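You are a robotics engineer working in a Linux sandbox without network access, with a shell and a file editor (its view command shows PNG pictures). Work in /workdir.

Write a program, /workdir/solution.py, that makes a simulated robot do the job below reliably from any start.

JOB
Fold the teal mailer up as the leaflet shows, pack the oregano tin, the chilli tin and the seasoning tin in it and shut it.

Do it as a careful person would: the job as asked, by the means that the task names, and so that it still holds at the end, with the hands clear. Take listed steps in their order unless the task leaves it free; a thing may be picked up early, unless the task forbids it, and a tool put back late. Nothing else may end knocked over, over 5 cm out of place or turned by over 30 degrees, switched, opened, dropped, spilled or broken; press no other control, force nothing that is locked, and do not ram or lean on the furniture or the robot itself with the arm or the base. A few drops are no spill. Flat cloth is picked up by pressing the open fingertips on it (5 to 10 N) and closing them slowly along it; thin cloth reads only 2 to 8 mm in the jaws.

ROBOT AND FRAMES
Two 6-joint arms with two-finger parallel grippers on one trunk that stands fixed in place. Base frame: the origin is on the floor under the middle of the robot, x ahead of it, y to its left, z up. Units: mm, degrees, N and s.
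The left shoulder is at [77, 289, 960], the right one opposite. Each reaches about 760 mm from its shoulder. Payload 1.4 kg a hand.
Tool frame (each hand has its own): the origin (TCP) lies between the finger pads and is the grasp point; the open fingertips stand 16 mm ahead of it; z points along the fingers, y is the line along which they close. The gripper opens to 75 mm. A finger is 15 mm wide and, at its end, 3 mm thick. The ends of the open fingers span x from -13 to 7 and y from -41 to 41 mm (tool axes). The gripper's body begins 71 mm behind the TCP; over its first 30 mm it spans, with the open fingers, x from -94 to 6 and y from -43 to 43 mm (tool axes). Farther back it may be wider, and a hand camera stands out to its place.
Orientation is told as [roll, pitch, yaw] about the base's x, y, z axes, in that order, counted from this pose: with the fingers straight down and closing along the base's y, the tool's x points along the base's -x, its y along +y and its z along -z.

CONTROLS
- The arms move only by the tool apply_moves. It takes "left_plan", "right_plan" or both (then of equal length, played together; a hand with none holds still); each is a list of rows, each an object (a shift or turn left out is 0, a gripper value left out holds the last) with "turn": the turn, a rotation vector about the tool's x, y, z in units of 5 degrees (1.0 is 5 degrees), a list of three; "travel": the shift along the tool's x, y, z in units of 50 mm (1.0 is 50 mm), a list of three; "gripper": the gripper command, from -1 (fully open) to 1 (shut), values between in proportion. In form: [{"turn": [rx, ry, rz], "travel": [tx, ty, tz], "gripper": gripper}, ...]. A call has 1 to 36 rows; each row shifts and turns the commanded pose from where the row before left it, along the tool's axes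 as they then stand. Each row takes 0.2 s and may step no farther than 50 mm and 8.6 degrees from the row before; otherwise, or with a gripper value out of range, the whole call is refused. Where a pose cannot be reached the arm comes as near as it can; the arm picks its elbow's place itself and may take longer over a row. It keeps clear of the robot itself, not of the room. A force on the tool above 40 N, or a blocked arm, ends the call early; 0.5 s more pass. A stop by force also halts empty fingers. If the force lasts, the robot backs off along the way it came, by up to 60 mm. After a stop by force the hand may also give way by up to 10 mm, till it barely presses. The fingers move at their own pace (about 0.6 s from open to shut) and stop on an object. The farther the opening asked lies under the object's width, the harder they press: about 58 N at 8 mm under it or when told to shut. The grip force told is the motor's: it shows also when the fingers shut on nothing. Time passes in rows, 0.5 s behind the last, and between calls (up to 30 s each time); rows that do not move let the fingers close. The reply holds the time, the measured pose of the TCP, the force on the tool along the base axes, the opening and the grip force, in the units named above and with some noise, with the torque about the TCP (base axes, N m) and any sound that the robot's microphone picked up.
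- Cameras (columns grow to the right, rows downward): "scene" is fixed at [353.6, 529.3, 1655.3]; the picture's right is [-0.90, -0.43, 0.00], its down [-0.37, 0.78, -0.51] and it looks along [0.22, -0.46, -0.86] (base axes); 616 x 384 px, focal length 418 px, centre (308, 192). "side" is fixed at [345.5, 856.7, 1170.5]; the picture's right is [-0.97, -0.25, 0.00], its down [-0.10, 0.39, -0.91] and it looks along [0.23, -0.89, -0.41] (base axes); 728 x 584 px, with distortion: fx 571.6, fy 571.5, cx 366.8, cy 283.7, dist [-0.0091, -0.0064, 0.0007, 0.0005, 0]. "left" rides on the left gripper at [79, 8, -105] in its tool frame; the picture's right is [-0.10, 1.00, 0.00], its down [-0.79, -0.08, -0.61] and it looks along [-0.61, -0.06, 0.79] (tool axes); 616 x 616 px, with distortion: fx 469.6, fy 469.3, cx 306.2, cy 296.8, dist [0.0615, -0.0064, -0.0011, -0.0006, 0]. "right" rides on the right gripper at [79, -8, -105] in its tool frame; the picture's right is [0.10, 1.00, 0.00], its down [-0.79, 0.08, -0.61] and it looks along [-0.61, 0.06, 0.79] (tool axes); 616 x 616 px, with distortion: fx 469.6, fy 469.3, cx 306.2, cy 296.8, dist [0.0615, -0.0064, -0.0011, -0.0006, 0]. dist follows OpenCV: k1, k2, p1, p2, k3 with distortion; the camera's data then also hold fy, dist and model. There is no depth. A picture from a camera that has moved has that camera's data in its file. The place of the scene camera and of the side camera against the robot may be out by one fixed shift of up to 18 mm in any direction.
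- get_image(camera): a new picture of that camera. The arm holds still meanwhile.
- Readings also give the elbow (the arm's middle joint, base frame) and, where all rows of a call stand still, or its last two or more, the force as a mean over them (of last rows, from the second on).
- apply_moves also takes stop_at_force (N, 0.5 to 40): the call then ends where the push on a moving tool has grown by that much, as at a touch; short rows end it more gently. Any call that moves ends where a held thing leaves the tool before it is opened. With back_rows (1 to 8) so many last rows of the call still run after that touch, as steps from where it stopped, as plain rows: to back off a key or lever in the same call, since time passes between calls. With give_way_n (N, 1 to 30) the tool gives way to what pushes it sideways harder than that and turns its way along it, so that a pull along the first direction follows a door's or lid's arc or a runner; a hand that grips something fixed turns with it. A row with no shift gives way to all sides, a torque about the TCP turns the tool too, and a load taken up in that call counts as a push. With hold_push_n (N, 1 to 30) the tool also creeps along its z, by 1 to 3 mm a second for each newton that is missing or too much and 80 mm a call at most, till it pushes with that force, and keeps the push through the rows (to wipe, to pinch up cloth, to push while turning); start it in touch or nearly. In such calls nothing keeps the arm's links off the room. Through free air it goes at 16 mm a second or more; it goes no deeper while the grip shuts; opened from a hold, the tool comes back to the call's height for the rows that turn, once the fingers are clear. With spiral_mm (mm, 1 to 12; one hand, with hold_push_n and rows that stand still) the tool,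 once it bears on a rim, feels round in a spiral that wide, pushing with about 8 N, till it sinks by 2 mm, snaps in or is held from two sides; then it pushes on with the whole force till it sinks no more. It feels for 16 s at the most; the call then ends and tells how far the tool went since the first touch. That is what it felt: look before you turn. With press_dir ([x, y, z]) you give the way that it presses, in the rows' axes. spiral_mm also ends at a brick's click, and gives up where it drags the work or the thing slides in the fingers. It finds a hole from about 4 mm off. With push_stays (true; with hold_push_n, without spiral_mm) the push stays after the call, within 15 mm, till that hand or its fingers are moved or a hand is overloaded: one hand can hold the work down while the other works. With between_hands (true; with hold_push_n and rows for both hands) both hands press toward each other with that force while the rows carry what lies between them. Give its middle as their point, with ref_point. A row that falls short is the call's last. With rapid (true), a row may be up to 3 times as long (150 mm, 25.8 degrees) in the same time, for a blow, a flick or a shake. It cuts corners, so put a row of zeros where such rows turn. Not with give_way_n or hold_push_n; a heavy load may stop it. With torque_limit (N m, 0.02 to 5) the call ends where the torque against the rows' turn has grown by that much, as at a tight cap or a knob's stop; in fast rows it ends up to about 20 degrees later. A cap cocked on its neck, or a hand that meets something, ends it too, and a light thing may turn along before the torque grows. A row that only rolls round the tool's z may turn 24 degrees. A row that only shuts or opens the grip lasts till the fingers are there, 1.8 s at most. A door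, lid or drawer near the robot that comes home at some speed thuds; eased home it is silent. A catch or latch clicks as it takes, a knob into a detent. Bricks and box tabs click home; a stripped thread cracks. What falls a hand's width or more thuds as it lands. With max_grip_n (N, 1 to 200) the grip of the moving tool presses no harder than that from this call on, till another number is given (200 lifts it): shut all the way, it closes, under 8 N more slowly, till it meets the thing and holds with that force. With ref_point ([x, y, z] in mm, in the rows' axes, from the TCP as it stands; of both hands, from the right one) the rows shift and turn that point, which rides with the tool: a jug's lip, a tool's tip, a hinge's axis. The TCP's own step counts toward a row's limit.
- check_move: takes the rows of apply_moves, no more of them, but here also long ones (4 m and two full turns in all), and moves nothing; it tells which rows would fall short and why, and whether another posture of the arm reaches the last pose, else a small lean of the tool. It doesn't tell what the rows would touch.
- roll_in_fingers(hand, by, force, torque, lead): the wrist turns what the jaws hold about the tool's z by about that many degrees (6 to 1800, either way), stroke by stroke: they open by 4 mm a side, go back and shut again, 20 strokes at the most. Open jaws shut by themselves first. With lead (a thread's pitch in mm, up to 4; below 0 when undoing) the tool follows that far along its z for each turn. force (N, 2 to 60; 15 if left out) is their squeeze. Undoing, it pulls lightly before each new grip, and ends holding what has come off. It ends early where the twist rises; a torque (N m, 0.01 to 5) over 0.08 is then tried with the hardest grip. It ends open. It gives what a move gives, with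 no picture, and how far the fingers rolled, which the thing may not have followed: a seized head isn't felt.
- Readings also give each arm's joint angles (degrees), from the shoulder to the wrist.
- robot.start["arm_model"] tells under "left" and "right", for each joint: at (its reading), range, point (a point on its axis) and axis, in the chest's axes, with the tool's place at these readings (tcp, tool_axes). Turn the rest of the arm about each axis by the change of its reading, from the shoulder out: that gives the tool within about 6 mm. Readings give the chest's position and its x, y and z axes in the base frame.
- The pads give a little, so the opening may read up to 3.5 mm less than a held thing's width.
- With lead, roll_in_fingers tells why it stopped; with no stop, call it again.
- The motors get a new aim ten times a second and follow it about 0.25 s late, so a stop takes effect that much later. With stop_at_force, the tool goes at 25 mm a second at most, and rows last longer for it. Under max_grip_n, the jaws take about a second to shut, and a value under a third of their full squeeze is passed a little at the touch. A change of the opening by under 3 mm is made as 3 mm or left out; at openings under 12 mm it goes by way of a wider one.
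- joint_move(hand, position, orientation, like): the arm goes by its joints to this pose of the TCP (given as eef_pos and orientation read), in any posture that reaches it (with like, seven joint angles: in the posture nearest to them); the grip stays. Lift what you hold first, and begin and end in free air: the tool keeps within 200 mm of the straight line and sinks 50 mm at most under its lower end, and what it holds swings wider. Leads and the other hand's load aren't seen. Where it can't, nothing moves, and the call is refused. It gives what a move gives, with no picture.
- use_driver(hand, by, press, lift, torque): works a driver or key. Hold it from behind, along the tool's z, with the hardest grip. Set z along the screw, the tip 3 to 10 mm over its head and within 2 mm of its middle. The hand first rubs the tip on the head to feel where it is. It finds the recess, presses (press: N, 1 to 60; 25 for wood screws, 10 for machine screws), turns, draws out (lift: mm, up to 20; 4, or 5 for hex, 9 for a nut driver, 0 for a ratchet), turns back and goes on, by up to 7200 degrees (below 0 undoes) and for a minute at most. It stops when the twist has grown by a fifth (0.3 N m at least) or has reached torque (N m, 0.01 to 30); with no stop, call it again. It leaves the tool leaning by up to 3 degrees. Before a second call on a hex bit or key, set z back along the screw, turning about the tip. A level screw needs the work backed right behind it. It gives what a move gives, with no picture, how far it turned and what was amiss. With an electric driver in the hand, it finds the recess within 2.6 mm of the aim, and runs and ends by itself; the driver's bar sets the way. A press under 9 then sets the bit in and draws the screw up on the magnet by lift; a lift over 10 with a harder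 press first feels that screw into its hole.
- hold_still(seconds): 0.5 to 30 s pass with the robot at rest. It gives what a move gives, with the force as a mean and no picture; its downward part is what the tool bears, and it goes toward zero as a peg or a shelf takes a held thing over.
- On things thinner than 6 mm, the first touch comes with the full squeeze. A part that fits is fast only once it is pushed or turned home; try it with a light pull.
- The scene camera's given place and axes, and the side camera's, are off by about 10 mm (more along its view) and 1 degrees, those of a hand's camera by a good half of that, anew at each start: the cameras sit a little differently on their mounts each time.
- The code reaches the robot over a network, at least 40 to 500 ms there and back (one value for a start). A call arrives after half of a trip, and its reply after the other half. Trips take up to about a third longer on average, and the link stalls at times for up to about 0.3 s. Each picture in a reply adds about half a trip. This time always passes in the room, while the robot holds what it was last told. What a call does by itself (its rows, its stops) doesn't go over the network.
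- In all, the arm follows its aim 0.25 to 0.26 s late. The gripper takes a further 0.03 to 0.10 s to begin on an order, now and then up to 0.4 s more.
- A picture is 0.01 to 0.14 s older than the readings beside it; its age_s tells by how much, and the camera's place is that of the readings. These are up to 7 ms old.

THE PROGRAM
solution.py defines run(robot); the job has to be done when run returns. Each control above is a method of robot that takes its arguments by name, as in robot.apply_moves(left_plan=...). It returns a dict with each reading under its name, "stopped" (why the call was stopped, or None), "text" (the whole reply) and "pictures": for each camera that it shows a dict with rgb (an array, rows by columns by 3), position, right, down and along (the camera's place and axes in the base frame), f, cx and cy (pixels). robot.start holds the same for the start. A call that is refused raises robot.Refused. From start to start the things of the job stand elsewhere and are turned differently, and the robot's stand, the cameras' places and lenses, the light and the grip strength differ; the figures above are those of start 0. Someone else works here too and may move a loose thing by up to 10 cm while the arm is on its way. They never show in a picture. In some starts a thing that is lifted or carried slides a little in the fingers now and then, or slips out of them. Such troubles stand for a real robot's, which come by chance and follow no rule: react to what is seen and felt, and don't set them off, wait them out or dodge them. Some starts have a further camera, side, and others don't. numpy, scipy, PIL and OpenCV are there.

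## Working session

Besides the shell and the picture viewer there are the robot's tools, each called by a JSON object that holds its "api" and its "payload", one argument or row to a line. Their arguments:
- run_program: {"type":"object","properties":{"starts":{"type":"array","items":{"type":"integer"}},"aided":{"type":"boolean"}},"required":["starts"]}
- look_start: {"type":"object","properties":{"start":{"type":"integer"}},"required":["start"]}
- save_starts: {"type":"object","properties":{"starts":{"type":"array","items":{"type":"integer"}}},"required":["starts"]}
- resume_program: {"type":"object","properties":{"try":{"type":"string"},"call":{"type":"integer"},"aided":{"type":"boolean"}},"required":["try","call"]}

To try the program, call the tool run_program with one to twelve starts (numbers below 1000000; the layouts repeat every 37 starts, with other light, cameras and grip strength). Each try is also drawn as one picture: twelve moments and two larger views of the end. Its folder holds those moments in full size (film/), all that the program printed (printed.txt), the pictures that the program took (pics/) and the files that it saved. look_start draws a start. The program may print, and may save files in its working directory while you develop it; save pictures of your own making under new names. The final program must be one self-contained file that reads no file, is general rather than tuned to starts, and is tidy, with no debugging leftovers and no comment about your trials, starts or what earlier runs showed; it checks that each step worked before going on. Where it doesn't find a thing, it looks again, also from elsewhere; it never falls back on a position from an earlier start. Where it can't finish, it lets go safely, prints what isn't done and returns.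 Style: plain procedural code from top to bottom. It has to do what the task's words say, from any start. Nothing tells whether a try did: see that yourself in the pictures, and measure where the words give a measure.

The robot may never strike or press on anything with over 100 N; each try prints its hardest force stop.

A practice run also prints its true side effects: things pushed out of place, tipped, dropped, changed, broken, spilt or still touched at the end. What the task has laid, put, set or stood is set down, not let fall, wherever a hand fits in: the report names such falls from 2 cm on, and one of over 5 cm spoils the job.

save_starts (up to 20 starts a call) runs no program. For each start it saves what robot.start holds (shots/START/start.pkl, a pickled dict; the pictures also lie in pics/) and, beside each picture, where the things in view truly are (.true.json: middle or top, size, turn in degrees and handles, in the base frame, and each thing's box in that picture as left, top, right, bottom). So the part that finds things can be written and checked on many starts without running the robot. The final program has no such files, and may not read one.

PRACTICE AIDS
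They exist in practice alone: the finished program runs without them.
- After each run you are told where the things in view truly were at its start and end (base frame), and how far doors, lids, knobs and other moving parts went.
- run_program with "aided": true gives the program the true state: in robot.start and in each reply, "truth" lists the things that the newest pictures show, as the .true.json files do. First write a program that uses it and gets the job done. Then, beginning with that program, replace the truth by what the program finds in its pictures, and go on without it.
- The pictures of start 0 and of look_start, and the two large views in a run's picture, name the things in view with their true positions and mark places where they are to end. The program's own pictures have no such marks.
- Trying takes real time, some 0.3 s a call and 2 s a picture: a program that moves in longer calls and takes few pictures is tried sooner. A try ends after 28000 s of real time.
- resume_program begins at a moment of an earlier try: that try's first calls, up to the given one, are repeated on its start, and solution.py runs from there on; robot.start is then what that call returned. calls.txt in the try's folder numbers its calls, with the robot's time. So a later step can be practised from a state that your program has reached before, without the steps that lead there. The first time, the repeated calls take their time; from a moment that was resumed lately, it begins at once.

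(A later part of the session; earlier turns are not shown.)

```bash
cd /workdir && cat src/d_place.py src/e_fold.py
```

```text
# ---------------------------------------------------------------- moving the mailer about

CELL = 5.
GRID = A(500, 80), 600
CELLS = GRID[0] + np.dstack(np.meshgrid(*[np.arange(-GRID[1], GRID[1] + 1, CELL)] * 2))


def room_at(points, low=True):
    """How far points are, seen from above, from anything on the table or, where they are not low, from anything tall."""
    index = np.int32(np.clip(np.round((points[..., :2] - GRID[0] + GRID[1]) / CELL), 0, len(CELLS) - 1))
    return S['room'][np.where(low, 0, 1), index[..., 1], index[..., 0]]


def set_room(taken, tall):
    S['room'] = np.array([cv2.distanceTransform(np.uint8(~layer), cv2.DIST_L2, 5) * CELL for layer in (taken, tall)])


def map_room(views):
    """Maps the table's near edge and what stands on the table: all that has not the colour of the table round the blank."""
    outline = cKDTree(placed(S['place'], np.concatenate(list(FACES.values())))).query(CELLS)[0]
    bare = seen = 0
    for own in views.values():
        tints, clear = [], []
        for pic, eye, axes, _ in own:
            rgb = cv2.GaussianBlur(np.float32(pic['rgb']), (0, 0), 1.5) + 1
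            laid = lambda layer: top_view(pic, eye, axes, layer, *GRID, CELL, TABLE)
            tints.append(laid(np.log(rgb[..., ::2] / rgb[..., 1:2])))
            clear.append((laid(1 - pic['robot']) > .99) & (np.linalg.norm(CELLS - eye[:2], axis=-1) < 2.2 * (eye[2] - TABLE)))
        tints, clear = np.array(tints), np.array(clear)
        table = np.median(tints[clear & (outline > 15) & (outline < 60) & (CELLS[..., 0] > S['place'][0])], 0)
        bare = bare + (clear & (np.linalg.norm(tints - table, axis=-1) < .55 * np.linalg.norm(table))).sum(0)
        seen = seen + clear.sum(0)
    free = bare > .4 * seen
    x, known = CELLS[0, :, 0], (seen > 0) & (outline > 15) & (abs(CELLS[..., 1] - 150) < 400)
    S['edge'] = x[(x < S['place'][0]) & ((free & known).sum(0) < .5 * known.sum(0) + 2)].max()
    taken = cv2.morphologyEx(np.uint8(~free & (outline > 15) & (x > S['edge'] + 15)), cv2.MORPH_OPEN, np.ones((4, 4), np.uint8)) > 0
    tall = taken & (x > S['place'][0] + 120)
    taken |= x < 100
    for spot in S['tins'].values():
        tall &= np.linalg.norm(CELLS - spot, axis=-1) > 100
    set_room(taken, tall)


def placed(places, points):
    """Where points of the mailer's frame lie on the table for each of many places."""
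    c, s = cos(places[..., 2:]), sin(places[..., 2:])
    return np.stack([places[..., :1] + c * points[..., 0] - s * points[..., 1], places[..., 1:2] + s * points[..., 0] + c * points[..., 1]], -1)


def card_points(angles, every=3):
    """Points along the rims of all panels, in the mailer's frame."""
    return np.concatenate([EDGES[name][0][::every] @ R.T + t for name, (R, t) in panel_poses(angles).items()])


def room_for(places, points):
    """How much room the mailer has at each of many places, to other things and to the table's edge."""
    return np.minimum(room_at(placed(places, points), points[:, 2] < 35).min(-1), places[..., 0] - S['edge'] - 60)


def reach(hand, places, plan):
    """The least room to its limits that a hand has along waypoints, for each of many places of the mailer."""
    c, s, zero = cos(places[:, 2]), sin(places[:, 2]), np.zeros(len(places))
    F = np.stack([c, -s, zero, s, c, zero, zero, zero, zero + 1], -1).reshape(-1, 3, 3)
    least = np.inf
    for w in plan:
        p, R = np.c_[places[:, :2], zero + TABLE] + F @ (w['point'] - w['axes'] @ w['at']), F @ w['axes']
        points = p[:, None] + np.r_[HAND_POINTS, [w['at']]] @ np.swapaxes(R, 1, 2)
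        room = room_at(points, points[..., 2] < TABLE + 35).min(-1)
        least = np.minimum(least, np.minimum(margin(hand, p, R), room))
    return least


PLACES = np.stack(np.meshgrid(np.arange(260, 581, 15.), np.arange(0, 381, 15.), np.arange(-130, 25, 7.)), -1).reshape(-1, 3)


def fitness(places, plans):
    """The least room that the mailer and the hands with these waypoints have, for each of many places."""
    return np.min([room_for(places, card_points(S['angles'], 5))] + [reach(hand, places, plan) for hand, plan in plans.items()], 0)


def apart(places, goal):
    return np.hypot(*(places[..., :2] - goal[:2]).T).T + 2.2 * abs(wrap(places[..., 2] - goal[2]))


def pushes():
    """Pushes on the flat blank's rim: the point, its outward normal, and the blank's places on the way, in its own frame."""
    points, normals, cut = (np.concatenate([EDGES[name][k][1::3] for name in PANELS]) for k in range(3))
    outlines = [np.float32(panel[3]) for panel in PANELS.values()]
    outside = lambda p: -max(cv2.pointPolygonTest(outline, tuple(p), True) for outline in outlines)
    centre, radius = A(0, 48), 160.
    found = []
    for point, normal in zip(points[cut, :2], normals[cut, :2]):
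        if outside(point + 24 * normal) > 22 and all(abs(outside(point + 8 * normal + s * normal[::-1] * (1, -1)) - 8) < 1.5 for s in (-9, 9)):
            for slant in (-25, 0, 25):
                force, arm = -Rz(slant)[:2, :2] @ normal, point - centre
                spin = (arm[0] * force[1] - arm[1] * force[0]) / radius ** 2 + 1e-7
                speed = np.linalg.norm(force + spin * A(-arm[1], arm[0]))
                pivot = centre + A(-force[1], force[0]) / spin
                yaws = np.degrees(spin / speed) * np.arange(0, 201, 20.)
                found.append((point, normal, np.array([[*(pivot - Rz(yaw)[:2, :2] @ pivot), yaw] for yaw in yaws])))
    return map(np.array, zip(*found))


def pushing_pose(hand, places, point, normal, side, off=4., height=0.):
    """The TCP poses with the shut fingers' flat side at a point of the rim, leaning along the rim where the reach needs it."""
    level = lambda xy: np.concatenate([xy, 0 * xy[..., :1]], -1)
    tip = level(placed(places, (point + off * normal)[..., None, :])[..., 0, :]) + (TABLE + height) * Z
    out = level(placed(places * (0, 0, 1), normal[..., None, :])[..., 0, :])
    along, arm = np.cross(Z, out), level((tip - shoulder(hand))[..., :2])
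    far = np.clip((np.linalg.norm(arm, axis=-1, keepdims=True) - 420) / 250, 0, .35)
    R = tool_axes(-Z - .12 * out + far * along * (along * unit(arm)).sum(-1, keepdims=True), side * along)
    return tip - R @ TIP, R


def best_push(goal):
    """The first of up to three pushes that bring the flat blank nearest to a place."""
    points, normals, ways = pushes()
    rim = card_points({}, 4)
    least = min(8, room_for(S['place'], rim))
    beam, best = [(S['place'], None, 0.)], (apart(S['place'], goal), None)
    for depth in range(3):
        ends = []
        for place, first, spent in beam:
            places = np.dstack([placed(place, ways[..., :2].reshape(-1, 2)).reshape(*ways.shape[:2], 2), place[2] + ways[..., 2]])
            fine = room_for(places, rim) >= least
            for hand, side in ((h, s) for h in HANDS for s in (1, -1)):
                p, R = pushing_pose(hand, places, points[:, None], normals[:, None], side, 10.)
                able = fine & (room_at(p) > 25) & (p[..., 0] > S['edge'] + 8) & (margin(hand, p, R) > 6)
                costs = np.where(np.minimum.accumulate(able, 1), apart(places, goal), np.inf)
                costs = costs[:, 1:] + spent + 12 + .6 * np.arange(len(ways[0]) - 1)
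                for k in np.argsort(costs, None)[:100]:
                    i, j = np.unravel_index(k, costs.shape)
                    ends.append((costs[i, j], places[i, j + 1], first or (hand, points[i], normals[i], side, places[i, :j + 2]), spent + 12 + .6 * j))
        beam = []
        for cost, place, first, spent in sorted(ends, key=lambda end: end[0]):
            if cost < best[0]:
                best = cost, first
            if np.isfinite(cost) and len(beam) < 14 and all(apart(place, other[0]) > 45 for other in beam):
                beam.append((place, first, spent))
    return best[1]


def push(hand, point, normal, side, way):
    """Pushes the flat blank by its rim with the shut fingertips, which slide lightly on the table."""
    def pose(place, off, height, press=0., drag=0.):
        force = -press * Z - drag * Rz(place[2]) @ A(*normal, 0)
        return (*bearing(hand, *pushing_pose(hand, place, point, normal, side, off, height), force), SHUT)

    fly(hand, *pose(way[0], 12, 50)[:2], SHUT)
    move({hand: [pose(way[0], 12, 8), (*pose(way[0], 12, 0, 2), 3)] + [(*pose(place, 3, 0, 2, 2), 2) for place in way]
          + [(*pose(way[-1], 12, 3), 3), pose(way[-1], 18, 60)]})
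    S['place'] = way[-1]


def find_blank():
    """Finds the flat blank in all cameras, and then more exactly from above."""
    _, x, y, yaw = match_blank([snap(camera) for camera in ('scene', 'left', 'right')], (420, 120), 300, np.arange(-180, 180, 5), 8.)
    S['place'] = A(x, y, yaw)
    beyond = CELLS[..., 0] > placed(S['place'], card_points({}))[:, 0].max() - 15
    set_room(beyond, beyond)
    park('right', SHUT)
    fly('left', A(min(x, 400) - 20, y, TABLE + 200), tool_axes(lean(X, 5), -X), SHUT)
    view = snap('left')
    _, x, y, yaw = match_blank([view], S['place'][:2], 100, yaw + np.arange(-16, 17, 2), 4.)
    fit = fit_mailer([view], A(x, y, yaw), {})
    S['place'] = fit['place']
    LOG('blank', S['place'], fit['good'], fit['seen'], truth_line())
    return fit['good'] > max(60, .6 * fit['seen'])


def see_blank(hand='left'):
    inspect(hand, A(0, 50, 0), Rz(-S['place'][2]) @ A(.25, 0, -1), slack=(15., 6.), distance=400.)


def get_bearings():
    """Calibrates both arms on the blank, anew if it was moved meanwhile, and maps the table and the tins."""
    for _ in range(4):
        S['error'] = {hand: ERROR_MEAN.copy() for hand in HANDS}
        if find_blank() and calibrate('left') and park('left') and calibrate('right') and park('right'):
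            place = S['place']
            see_blank()
            if apart(S['place'], place) < 7:
                break
        park('left')
    else:
        raise GiveUp('the blank is not found')
    shift = np.mean([S['error'][hand][18:20] for hand in HANDS], 0)
    for hand in HANDS:
        S['error'][hand][18:20] -= shift
    S['place'][:2] -= shift
    for hand, spots in (('left', ((580, 130), (560, 450), (300, 450))), ('right', ((300, -150), (450, -280), (600, -130)))):
        for spot in spots:
            survey(hand, A(*spot, TABLE), A((spot[0] - 280) / 600, 0, -1), 400.)
            S['pictures'][hand].append(snap(hand)[0])
        park(hand)
    views = {hand: [hand_view(hand, pic) for pic in S['pictures'].pop(hand)] for hand in HANDS}
    for name in TINS:
        spot, score = max((match_tin(view, name, A(500, -180), 300) for view in views['right'][-3:]), key=lambda match: match[1])
        LOG(name, spot, '%.2f' % score, DBG['T'].get(name, {}).get('centre'))
        if score > .24:
            S['tins'][name] = spot
    map_room(views); DRAW(views)


def lay_out(plans):
    """Pushes the flat blank to a place where the hands can follow these waypoints."""
    scores = fitness(PLACES, plans)
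    goal = PLACES[np.argmax(np.minimum(scores, 24) - .015 * apart(PLACES, S['place']))]
    LOG('goal', goal, 'best %.1f' % scores.max(), 'edge', S['edge'])
    for attempt in range(18):
        see_blank()
        LOG('at', S['place'], '%.1f' % fitness(S['place'][None], plans)[0])
        if fitness(S['place'][None], plans)[0] > min(10, scores.max() - 4) - attempt / 3:
            return
        stroke = best_push(goal)
        if stroke is None:
            return
        LOG('push', stroke[0], stroke[1], stroke[2], stroke[3], stroke[4][-1], len(stroke[4]))
        if stroke[0] == 'right':
            park('left')
        push(*stroke)
        if stroke[0] == 'right':
            park('right')


# ---------------------------------------------------------------- folding

def on(name, angles, x, y, off=0.):
    """Where a point of a panel is, 'off' above its outer face, when the creases have these angles."""
    R, t = panel_poses({**S['angles'], **angles})[name]
    return R @ A(x, y, off - CARD / 2) + t


def inward(name, angles):
    """The direction in which a panel's inner face looks."""
    return panel_poses({**S['angles'], **angles})[name][0][:, 2]


def bending(goal, count):
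    """Even steps from the creases' present angles to those of a goal."""
    return [{crease: S['angles'].get(crease, 0.) * (1 - share) + angle * share for crease, angle in goal.items()}
            for share in np.linspace(0, 1, count + 1)]


def sprung(goal):
    """Guesses of where creases have come to rest that were to be bent to a goal."""
    return [{}] + [{crease: keep * (angle - 12 * np.sign(angle)) for crease, angle in goal.items()} for keep in (.2, .4, .55, .7)]


def prise(hand, name, edge, normal, camera, goal, preload, enough, most=40):
    """Lifts a flap off the table by the friction of a fingertip against its edge, until it keeps a gap."""
    width = 32
    for attempt in range(7):
        axes = tool_axes(lean(-normal, 10), camera)
        hover(hand, on(name, {}, *edge) + 15 * normal + 45 * Z, axes, opening(width), fingertip(axes, width, normal))
        look(hand, dict.fromkeys(goal, 6.), sprung(goal) if attempt else [{}], (6., 2.))
        start = on(name, {}, *edge)
        gap = start[2] = max(start[2], 0)
        LOG('prise', name, attempt, 'gap %.1f' % gap, truth_line())
        if gap > enough:
            return
        rake = 10 if gap < 3 else 22
        axes = tool_axes(lean(-normal, rake), camera)
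        at = fingertip(axes, width, normal) - gap * Z
        force = preload * (1 + .15 * attempt) * (1 if gap < 5 else .6)
        plan = [step_to(start + 11 * normal + 8 * Z, axes, at=at), step_to(start + 11 * normal, axes, rows=4, force=-5 * Z, at=at),
                step_to(start + 2 * normal, axes, rows=8, force=-5 * Z - force * normal, at=at)]
        for angles in bending(goal, 8):
            tilt = panel_poses({**S['angles'], **angles})[name][0]
            follow = tool_axes(lean(-normal, min(rake + np.linalg.norm(turn_of(tilt)), most)), camera)
            plan.append(step_to(on(name, angles, *(edge + 2 * normal[:2])), follow, rows=2, force=-force * tilt @ normal, at=at))
        top = plan[-1]
        braced(hand, plan + [step_to(top['point'], top['axes'], rows=4, at=at), step_to(start * (1, 1, 0) + 15 * normal + top['point'][2] * Z, tool_axes(lean(-normal, 10), camera), at=at)])
    raise GiveUp('the %s does not lift off the table' % name)


def lever_lid(x=-40, slew=35):
    """Goes under the raised tuck flap and swings the lid up on a taut path, which bends the back wall more than the lid."""
    axes = lambda angle: Rz(slew) @ tool_axes(lean(-Y, angle), -X)
    edge, goal = on('tuck', {}, x, 292), {'back': 80, 'lid': 36, 'tuck': 3}
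    ahead = Rz(slew) @ -Y
    depth = min(edge[2] - 9, 42)
    tip = edge + depth * (ahead - Z) - 3 * Z
    behind = tip - (depth + 25) * ahead
    hover('left', behind + 50 * Z, axes(42))
    plan = [step_to(behind, axes(50)), step_to(tip, axes(50), rows=3)]
    for share, angles in zip(np.linspace(0, 1, 8), bending(goal, 7)):
        normal, along = inward('tuck', angles), unit(on('tuck', angles, x, 292) - on('tuck', angles, x, 240))
        slope = atan(along[2], along[1])
        point = on('tuck', angles, tip[0], 292 - 1.3 * depth, -3) if slope > 50 else on('tuck', angles, x, 292) + tip - edge
        plan.append(step_to(point, axes(np.interp(slope, (30, 80), (50, 35))), rows=3, force=(1 + share) * (normal + .6 * along)))
    back = [step_to(w['point'] - 8 * unit(w['force']), w['axes'], rows=2) for w in plan[:3:-1]]
    return plan + back, goal


def swing(hand, path, most):
    """Pushes a flap through waypoints, correcting force and aim by how the fingertip keeps up."""
    extra, shift = 0., np.zeros(3)
    for w in path:
        expected, normal = np.linalg.norm(w['force']), unit(w['force'])
        force = np.clip(expected + extra, 0, most)
        braced(hand, [{**w, 'point': w['point'] + shift, 'force': force * normal}])
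        miss = w['point'] + given(w['point']) - tip_now(hand, w['at'], force * normal)[0]
        extra = force - expected + np.clip(.18 * miss @ normal, -.9, .9)
        shift = np.clip(shift + np.clip(.5 * (miss - miss @ normal * normal), -2.5, 2.5), -9, 9)
        LOG('   aim', w['point'], 'f %.1f lag %.1f' % (force, miss @ normal), miss)


def wall_path(name, x, angles, load=1.):
    """The way of a fingertip on the outer face of the front or back wall."""
    sign, reach = (1, 110) if name == 'back' else (-1, 106)
    return [step_to(np.maximum(on(name, {name: angle}, x, sign * reach, -2), (-999, -999, 4)),
                    tool_axes(lean(-sign * Y, np.interp(angle, (50, 80, 110, 135, 155), (52, 42, 50, 50, 33))), -X), rows=2,
                    force=load * (2.3 + angle / 21 + .4 * max(angle - 132, 0)) * inward(name, {name: angle})) for angle in angles]


def overfold(hand, name, x, start, end=155, most=24):
    """Folds the front or back wall far over and holds it there, so that it springs back to upright."""
    if name == 'back' or start > 25:
        braced(hand, wall_path(name, x, [start - 20], 0))
    swing(hand, wall_path(name, x, np.r_[np.arange(start, 128, 11), np.linspace(133, end, 6)]), most)
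    S['reply'] = S['robot'].hold_still(seconds=12)
    show('side')
    way = wall_path(name, x, np.linspace(end, 70, 6), 0)
    braced(hand, way + [step_to(way[-1]['point'] * (1, 2.1, .8), way[-1]['axes'])])


def tip_back(hand):
    """Tips the mailer onto its back edge by pressing on the standing lid, until the other hand sees its front in the air."""
    axes, start = tool_axes(lean(Y, 5), -X), dict(S['angles'])
    point = lambda swung: on('tuck', {**start, 'floor': swung}, -35, 268, 5)
    hover(hand, point(-10) + 50 * Z, axes)
    sweep({hand: [step_to(point(-10), axes)]})
    swung = 0
    for more in (21, 6, 6, 6):
        sweep({hand: [step_to(point(angle), axes, rows=2) for angle in np.arange(swung, swung + more + 1, 3)]})
        swung += more
        guesses = [{'floor': tilt, 'back': start['back'] - swung + tilt} for tilt in np.arange(0, swung, 4.)]
        look(OTHER[hand], {'floor': 3., 'back': 5., 'lid': 3.}, guesses)
        if S['angles'].get('floor', 0) > 7:
            return [step_to(point(angle), axes, rows=2) for angle in np.arange(swung, -11, -5)] + [step_to(point(-10) + 50 * Z, axes)]
    raise GiveUp('the front wall does not come off the table')


HOLD_RIGHT, HOLD_LEFT = step_to((-30, -22, 2), tool_axes(lean(Y, 33), -X)), step_to((-35, 10, 2), tool_axes(lean(-Y, 8), -X))
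BEHIND = step_to((-70, 205, 16), Rz(25) @ tool_axes(lean(-Y, 55), -X))
BEFORE = [step_to((-30, y, z), tool_axes(lean(Y, 50), -X), rows=rows) for y, z, rows in ((-165, 30, 1), (-150, 5, 1), (-108, 5, 3))]


def wall_plans():
    """The farthest waypoints of both hands in raising the back and the front wall."""
    left = [step_to((-35, 307, z), tool_axes(lean(-Y, rake), -X)) for z in (0, 120) for rake in (10, 27)]
    left += [step_to(point, Rz(35) @ tool_axes(lean(-Y, rake), -X)) for point, rake in (((-52, 325, 3), 50), ((-25, 230, 110), 45), ((-25, 10, 190), 35))]
    left += [step_to((-35, y, z), tool_axes(lean(Y, 5), -X)) for y, z in ((100, 250), (205, 150))]
    return {'left': left + [HOLD_LEFT, BEHIND] + wall_path('back', -45, (35, 90, 150)),
            'right': [HOLD_RIGHT] + BEFORE + wall_path('front', -30, (20, 90, 150))}


def raise_back_wall():
    """Lifts the lid off the table, then goes behind the back wall and folds it up."""
    chain = {'back': 6., 'lid': 8., 'tuck': 4.}
    hold('right', HOLD_RIGHT)
    for attempt in range(5):
        if S['angles'].get('back', 0) < 24:
            prise('left', 'tuck', A(-35, 292), Y, -X, {'back': 12, 'lid': 40, 'tuck': 8}, 7, 30, 27)
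            plan, goal = lever_lid()
            braced('left', plan)
            S['angles'].update(sprung(goal)[3])
            inspect('left', A(0, 130, 60), A(.6, -.1, -.8), chain, sprung(goal) + [dict.fromkeys(goal, 3)])
            continue
        hover('left', BEHIND['point'], BEHIND['axes'])
        start = dict(S['angles'])
        overfold('left', 'back', -45, start['back'], 155 + attempt)
        S['angles'].update({'back': 82, 'lid': -10, 'back ear L': -10, 'back ear R': -10})
        inspect('left', A(0, 70, 80), A(.6, .1, -.8), {**chain, 'back ear L': 5., 'back ear R': 5.},
                [{'back': back, 'lid': lid} for back in (65, 82) for lid in (-25, -5, 15)] + [start])
        if S['angles']['back'] > 74:
            return let_go(30)
    raise GiveUp('the back wall does not stand')


def raise_front_wall():
    """Tips the mailer back, puts a finger under the front wall and folds it up."""
    for attempt in range(4):
        start = S['angles'].get('front', 0)
        hover('right', BEFORE[0]['point'], BEFORE[0]['axes'])
        if start < 25:
            way_back = tip_back('left')
            sweep({'right': BEFORE[1:]})
            sweep({'left': way_back})
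            S['angles']['floor'] = 0
        hold('left', HOLD_LEFT)
        overfold('right', 'front', -30, max(start, 20), 155 + attempt)
        let_go()
        park('right')
        S['angles'].update({'front': 82, 'front ear L': -6, 'front ear R': -6})
        inspect('left', A(0, 0, 40), A(.35, .1, -.9), {'front': 6., 'back': 4., 'lid': 4., 'front ear L': 5., 'front ear R': 5.},
                [{'front': angle} for angle in (0, 25, 50, 70, 85)], (8., 3.))
        if S['angles']['front'] > 70:
            return
    raise GiveUp('the front wall does not stand')
```

```bash
cd /workdir && cat src/f_sides.py src/g_tins.py
```

```text
# ---------------------------------------------------------------- the ears and the side walls

def gripping_pose(hand, wall):
    """Where and how a hand holds the front wall or the side wall at its own end."""
    s = -SIDE[hand]
    if wall == 'front':
        return A(62 * s, -59, 38), tool_axes(lean(-s * X, 32), s * X)
    return A(95 * s, -18, 40), tool_axes(lean(Y, 36), -Y)


def follow_holder():
    """Takes the mailer's place from where the hand that holds it has got to."""
    hand, point, axes, force = S['holder']
    tip, now = tip_now(hand, force=-force * Z)
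    spin, (origin, F) = turn_of(now @ axes.T)[2], mailer_frame()
    S['place'] = np.r_[(origin + F @ (tip - Rz(spin) @ point))[:2], S['place'][2] + spin]
    S['rest'] = reading(hand)


def grip_wall(hand, wall):
    """Takes a standing wall between the fingers; the other hand then lets go of the mailer."""
    point, axes = gripping_pose(hand, wall)
    for _ in range(4):
        top = on('front', {}, point[0], -112, CARD / 2) * (1, 1, 0) + point[2] * Z if wall == 'front' else point
        place = S['place']
        hover(hand, top + 60 * Z, axes, opening(40))
        if 'holder' not in S and look(hand, slack=(2., .7)) and apart(S['place'], place) > 14:
            continue
        sweep({hand: [step_to(top, axes, rows=5), step_to(point, axes, opening(16), rows=4), step_to(point, axes, SHUT, rows=4)]})
        if S['reply'][hand + '_width'] < 6 if wall == 'front' else 6 < S['reply'][hand + '_width'] < 13:
            break
        sweep({hand: [step_to(point, axes, opening(40), rows=4), step_to(point + 60 * Z, axes)]})
        look_side(hand, {'front': 3.})
    else:
        raise GiveUp('the %s wall cannot be gripped' % wall)
    miss = (tip_now(hand)[0] - point) * (1, 1, 0)
    if 'holder' in S:
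        drop_wall()
    S['holder'] = hand, point + miss - miss @ axes[:, 1] * axes[:, 1], axes, 0
    S['angles'].update({'front': 90} if wall == 'front' else {})
    follow_holder()


def press_down(force, lift=0.):
    """Presses the held mailer on the table, or lifts it."""
    hand, point, axes, _ = S['holder']
    sweep({hand: [step_to(point + lift * Z, axes, rows=5, force=-force * Z)]})
    S['holder'] = hand, point, axes, force
    if not lift:
        follow_holder()


def carry(place):
    """Slides the held mailer to a new place."""
    hand, point, axes, _ = S['holder']
    press_down(0, 5)
    count = int(apart(S['place'], place) / 25) + 1
    move({hand: [(*in_room(point + 5 * Z, axes, place=way), None, 2) for way in np.linspace(S['place'], place, count + 1)[1:]]})
    S['place'] = np.array(place, float)
    press_down(3)


def drop_wall():
    """Lets go of the wall that is held."""
    press_down(0)
    hand, point, axes, _ = S.pop('holder')
    del S['rest']
    above = point + A(0, 0, 42) - 10 * axes[:, 2]
    sweep({hand: [step_to(point, axes, opening(34), rows=3), step_to(above, axes), step_to(above + A(-100 * SIDE[hand], 0, 25), axes)]})


def make_way(hand, plans):
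    """Slides the held mailer to where a hand can best follow one of these plans; tells which."""
    holder, point, axes, _ = S['holder']
    places = np.r_[S['place'][None], PLACES]
    base = fitness(places, {holder: [step_to(point, axes), step_to(point + 45 * Z, axes)]})
    scores = [np.minimum(np.minimum(base, reach(hand, places, plan)), 14) - .012 * apart(places, S['place']) + (np.arange(len(places)) == 0)
              for plan in plans]
    which, where = np.unravel_index(np.argmax(scores), (len(plans), len(places)))
    LOG('make_way', hand, which, places[where], '%.1f' % scores[which][where])
    if where:
        park(OTHER[holder])
        carry(places[where])
    return which


def look_side(hand, free, guesses=({},)):
    """Looks down on the hand's own end of the mailer."""
    inspect(hand, A(-70 * SIDE[hand], 10, 40), A(.3 * SIDE[hand], .25, -.9), {'back': 3., 'lid': 4., **free}, guesses, (3., 1.2))


def ear_path(hand, wall, angles, low, load=1.):
    """The way of a fingertip on the outer face of an ear, for a hand that is upright or lies low."""
    s, name = -SIDE[hand], wall + ' ear ' + hand[0].upper()
    slews, y = ((5, 0, -28, -40), 82) if wall == 'back' else ((-38, -35, -15, 3), -82)
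    path = []
    for angle in angles:
        axes = Rz(18 * s) @ tool_axes(lean(-s * X, 20), -s * X)
        if low:
            axes = Rz(s * np.interp(angle, (-10, 40, 90, 150), slews)) @ tool_axes(lean(-s * X, 46), -Y)
        normal = inward(name, {wall: 88, name: angle})
        at = TIP + A(5 * np.clip(3 * axes[:, 0] @ normal, -1, 1), 0, 0)
        path.append(step_to(on(name, {wall: 88, name: angle}, 135 * s, y, -1.5), axes, SHUT, 2, load * (.8 + abs(angle) / 60) * normal, at))
    return path


def beside(hand, w, height=0.):
    """A waypoint moved out to the hand's own side, clear of the ears and wings."""
    return {**w, 'point': A(-190 * SIDE[hand], w['point'][1], w['point'][2] + height), 'force': np.zeros(3), 'rows': 1}


def fold_ear(hand, wall, end):
    """Folds an ear far in and holds it there, so that it springs back to about square."""
    def plans(low):
        way_in = ear_path(hand, wall, (-38,), low, 0)
        way_out = ear_path(hand, wall, np.linspace(end, 55, 5), low, 0)
        return ([beside(hand, way_in[0], 70), beside(hand, way_in[0])] + way_in, ear_path(hand, wall, np.linspace(-5, end, 10), low),
                way_out + [beside(hand, way_out[-1]), beside(hand, way_out[-1], 70)])

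    way_in, path, way_out = plans(make_way(hand, [sum(plans(low), []) for low in (False, True)]))
    press_down(14)
    hover(hand, way_in[0]['point'], way_in[0]['axes'], SHUT, way_in[0]['at'])
    braced(hand, way_in)
    swing(hand, path, 6)
    S['reply'] = S['robot'].hold_still(seconds=5)
    show('side')
    braced(hand, way_out)
    S['angles'][wall + ' ear ' + hand[0].upper()] = 86


def roll_path(hand, y=-22, shut=False):
    """The way of the fingers that raise a side wall and roll it over: one follows the inner wall, one backs the outer."""
    s, side = -SIDE[hand], hand[0].upper()
    stages = np.array([(10, 4, 52), (25, 12, 52), (38, 20, 50), (51, 27, 48), (64, 34, 46), (77, 42, 44), (88, 52, 40), (90, 70, 32),
                       (90, 88, 23), (90, 105, 15), (90, 122, 9), (90, 138, 4), (90, 153, 1), (90, 167, 0)], float)
    path = []
    for outer, roll, slope in stages:
        angles = {'outer ' + side: outer, 'top ' + side: roll / 2, 'inner ' + side: roll / 2}
        point, normal = on('inner ' + side, angles, 211 * s, y, -1), inward('inner ' + side, angles)
        width = np.interp(outer, (38, 64), (0, 0 if shut else 60)) if outer < 80 else (103 - s * point[0]) / cos(slope)
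        axes = tool_axes(lean(-s * X, slope), -Y)
        force = (1.2 + roll / 45) * normal
        force -= s * X * max(0, 220 + s * np.cross(point - 98 * s * X, force)[1]) / 60 * (roll > 80)
        path.append(step_to(point, axes, opening(width), 2, force, fingertip(axes, width, -s * X)))
    return path


def lift_side(hand):
    """Goes under the side wall while the other hand lifts the mailer, and bends it up far enough to stay off the table."""
    s, path = -SIDE[hand], roll_path(hand, shut=True)[:5]
    under = [step_to((x * s, -26, z), path[0]['axes'], SHUT, rows) for x, z, rows in ((262, 70, 1), (258, 8, 1), (216, 6, 4))]
    make_way(hand, [under + roll_path(hand) + nudging_path(hand, (70, 104))])
    hover(hand, under[0]['point'], under[0]['axes'])
    press_down(0, 34)
    sweep({hand: under})
    press_down(12)
    swing(hand, path, 6)
    braced(hand, [step_to(w['point'], w['axes'], rows=2) for w in path[:0:-1]] + [step_to((255 * s, -22, 60), path[0]['axes'])])


def nudging_path(hand, angles, x=124):
    """The way of a fingertip behind a wing of the lid, while the back wall has these angles."""
    s = -SIDE[hand]
    return [step_to(on('wing ' + hand[0].upper(), {'back': back}, x * s, 195, -2), tool_axes(lean(-s * X, 50), -Y), SHUT, 2, at=TIP + 5 * X) for back in angles]


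def right_back_wall(hand, end):
    """Swings the back wall upright by pushing on a wing of the lid from behind."""
    start = S['angles']['back']
    w = nudging_path(hand, [start - 14], 175)[0]
    hover(hand, w['point'], w['axes'])
    braced(hand, nudging_path(hand, (start - 14, start, 90, (90 + end) / 2, end, end, (90 + end) / 2, 90, 80, 70)) + nudging_path(hand, [70], 180))


def roll_side(hand):
    """Rolls the raised side wall over the ears and squeezes its tabs home."""
    s, side, path = -SIDE[hand], hand[0].upper(), roll_path(hand)[1:]
    hover(hand, (255 * s, -22, 70), path[0]['axes'])
    braced(hand, [step_to((245 * s, -22, 40), path[0]['axes']), step_to((200 * s, -22, 40), path[0]['axes'], rows=3)])
    swing(hand, path, 7)
    axes = path[-1]['axes']
    for attempt in range(3):
        braced(hand, [step_to((85 * s, -22, 20), axes, opening(38), 3), step_to((85 * s, -22, 7), axes, None, 5, -(5 + 2 * attempt) * Z)])
        for width in (22, 12, 0):
            braced(hand, [step_to(((101 - max(width, 12) / 2) * s, -22, 8), axes, opening(width), 4)])
        if S['reply'][hand + '_width'] < 12:
            break
    braced(hand, [step_to((95 * s, -22, 8), axes, opening(34), 3), step_to((96 * s, -22, 100), axes)])


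def build_side(hand):
    """Folds the ears in at the hand's own end of the mailer, and rolls the side wall over them."""
    side = hand[0].upper()
    outer, top, inner = (name + side for name in ('outer ', 'top ', 'inner '))
    chain, rolled = dict.fromkeys((outer, top, inner), 6.), lambda *angles: dict(zip((outer, top, inner), angles))
    for wall in ('front', 'back'):
        ear = wall + ' ear ' + side
        for attempt in range(3):
            fold_ear(hand, wall, 150 + 4 * attempt)
            look_side(hand, {ear: 8.}, [{ear: angle} for angle in (0, 45, 70, 88)])
            if S['angles'][ear] > 72:
                break
        else:
            raise GiveUp('the %s %s ear does not stay in' % (hand, wall))
    save_state('ears' + side)
    for attempt in range(8):
        if S['angles'].get(outer, 0) < 14:
            lift_side(hand)
            look_side(hand, chain, [rolled(0, 0, 0), rolled(20, 4, 4), rolled(35, 8, 8)])
        elif S['angles']['back'] < 82 and hand == 'right' and attempt < 4:
            right_back_wall(hand, 100 + 4 * attempt)
            look_side(hand, {}, [{'back': angle} for angle in (75, 85, 92)])
        else:
            save_state('roll' + side)
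            roll_side(hand)
            look_side(hand, chain, [rolled(90, 80, 100), rolled(55, 25, 25), rolled(55, 45, 50), rolled(75, 60, 70), rolled(30, 8, 8)])
            if S['angles'][outer] > 84 and S['angles'][top] + S['angles'][inner] > 165:
                return S['angles'].update({**rolled(90, 80, 100), 'front ear ' + side: 90, 'back ear ' + side: 90})
    raise GiveUp('the %s side wall does not lock' % hand)


# ---------------------------------------------------------------- the tins

BERTHS = dict(zip(TINS, (A(-45, 13), A(0, -15), A(45, 13))))
PAD = A(-2, 0, 7)
SLANT = 17


def spot_tin(view, name, near, reach):
    """Notes where a view shows a tin; tells whether it does."""
    spot, score = match_tin(view, name, A(*near), reach)
    LOG('#%d tin' % DBG['n'], name, spot, '%.2f' % score, 'true', DBG['T'].get(name, {}).get('centre'))
    if score > .24:
        S['tins'][name] = spot
    return score > .24


def search_tin(name):
    """Looks for a tin where it was last seen, in the box and then all over the right half of the table."""
    for sight in (A(.1, 0, -1), A(.6, .2, -1)):
        for spot in [S['tins'].get(name, A(430, -220)), A(600, -180), A(450, -40), S['place'][:2], A(360, -280), A(560, -330)]:
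            survey('right', A(*spot, TABLE), sight, 380., None)
            if spot_tin(snap('right'), name, spot, 240):
                return
    raise GiveUp('the %s is not to be found' % name)


def tin_grasp(name):
    """The best way to take a tin by its sides: the point for the pads, the tool's axes and its slant."""
    spot = S['tins'][name]
    point = A(*spot, TABLE + 13 + 4 * (room_at(spot) < 5))
    around, slant = (a.reshape(-1, 1) for a in np.meshgrid(np.arange(0, 360, 6), (-5, 5, SLANT, 24, 30, 35, 39, 42)))
    camera = X * cos(around) + Y * sin(around)
    R = tool_axes(-Z * cos(slant) - camera * sin(slant), camera)
    p = point - R @ PAD
    score = np.minimum(np.minimum(inverse('right', p, R)[1], margin('right', p + 45 * (Z - R[..., 2]), R)), 12)
    score = np.minimum(score, clearance('right', p + 30 * Z, R, 62) + 5)
    for other in set(S['tins']) - {name}:
        for side in (-33, 33):
            score = np.minimum(score, np.linalg.norm(spot + side * R[:, :2, 1] - S['tins'][other], axis=1) - 20)
    best = np.argmax(score - .12 * abs(slant[:, 0] - SLANT) + .5 * camera @ unit(shoulder('right') - point))
    LOG('grasp', name, point, around[best], slant[best], '%.1f' % score[best])
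    return point, R[best], slant[best, 0]


def settle(hand, p, R):
    """Goes to a pose, and makes up for what the joints' friction leaves over; gives the pose that was aimed at."""
    aim = p
    for _ in range(3):
        move({hand: [(aim, R, None, 2)]}, step=15.)
        miss = p - true_pose(hand, *reading(hand))[0]
        if np.linalg.norm(miss) < 2:
            break
        aim = aim + np.clip(.8 * miss, -6, 6)
    return aim


def take_tin(name):
    """Takes a tin once two looks on the way agree on its place; gives the hand's slant, or None if it holds nothing."""
    point, R, slant = tin_grasp(name)
    for back in (45, 20):
        (fly if back > 20 else lambda hand, *pose: move({hand: [pose]}))('right', point - R @ PAD + back * (Z - R[:, 2]), R, opening(64))
        if not spot_tin(snap('right'), name, point[:2], 150):
            search_tin(name)
            return None
        if np.linalg.norm(S['tins'][name] - point[:2]) > 12:
            return None
        point[:2] = S['tins'][name]
    aim = settle('right', point - R @ PAD + 20 * Z, R)
    move({'right': [(aim - 20 * Z, R, None, 3)]})
    move({'right': [(aim - 20 * Z, R, SHUT, 7)]}, max_grip_n=30)
    show('side')
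    move({'right': [(aim + 25 * Z, R, None if holds_tin() else opening(64), 4)]})
    return slant if holds_tin() else None


def holds_tin():
    return 38 < S['reply']['right_width'] < 51


def packing_step(name, height):
    return step_to((*BERTHS[name], height), tool_axes(lean(-X, SLANT), X), at=PAD)


def put_tin(name, slant):
    """Sets the held tin down on the floor of the box."""
    tilt, w = abs(slant - SLANT), packing_step(name, 105)
    hover('right', w['point'], w['axes'], None, PAD)
    if holds_tin():
        p, R = in_room((*BERTHS[name], 7 + 23.5 * sin(tilt) + 9 * cos(tilt)), w['axes'], PAD)
        aim = settle('right', p + 24 * Z, R) - 24 * Z
        move({'right': [(*bearing('right', aim, R, -2 * Z), None, 5)]})
        show('side')
        move({'right': [(aim, R, opening(57), 5)]})
        sweep({'right': [w]})
    S['tins'][name] = placed(S['place'], BERTHS[name][None])[0]
    if not spot_tin(snap('right'), name, S['tins'][name], 150):
        search_tin(name)


def packed(name, slack):
    """Whether a tin lies near enough to its berth."""
    return np.linalg.norm(S['tins'][name] - placed(S['place'], BERTHS[name][None])[0]) < slack


def pack():
    """Packs the three tins, one after the other."""
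    park('left')
    make_way('right', [[packing_step(name, height) for name in TINS for height in (16, 105)]])
    drop_wall()
    look_lid('right', {})
    for name in TINS:
        if name not in S['tins']:
            search_tin(name)
        for attempt in range(8):
            slant = take_tin(name)
            if slant is not None:
                put_tin(name, slant)
                if packed(name, 9 + attempt):
                    break
        else:
            raise GiveUp('the %s cannot be packed' % name)
    move({'right': [(*true_pose('right', *S['aim']['right']), None)]}, max_grip_n=200)
```

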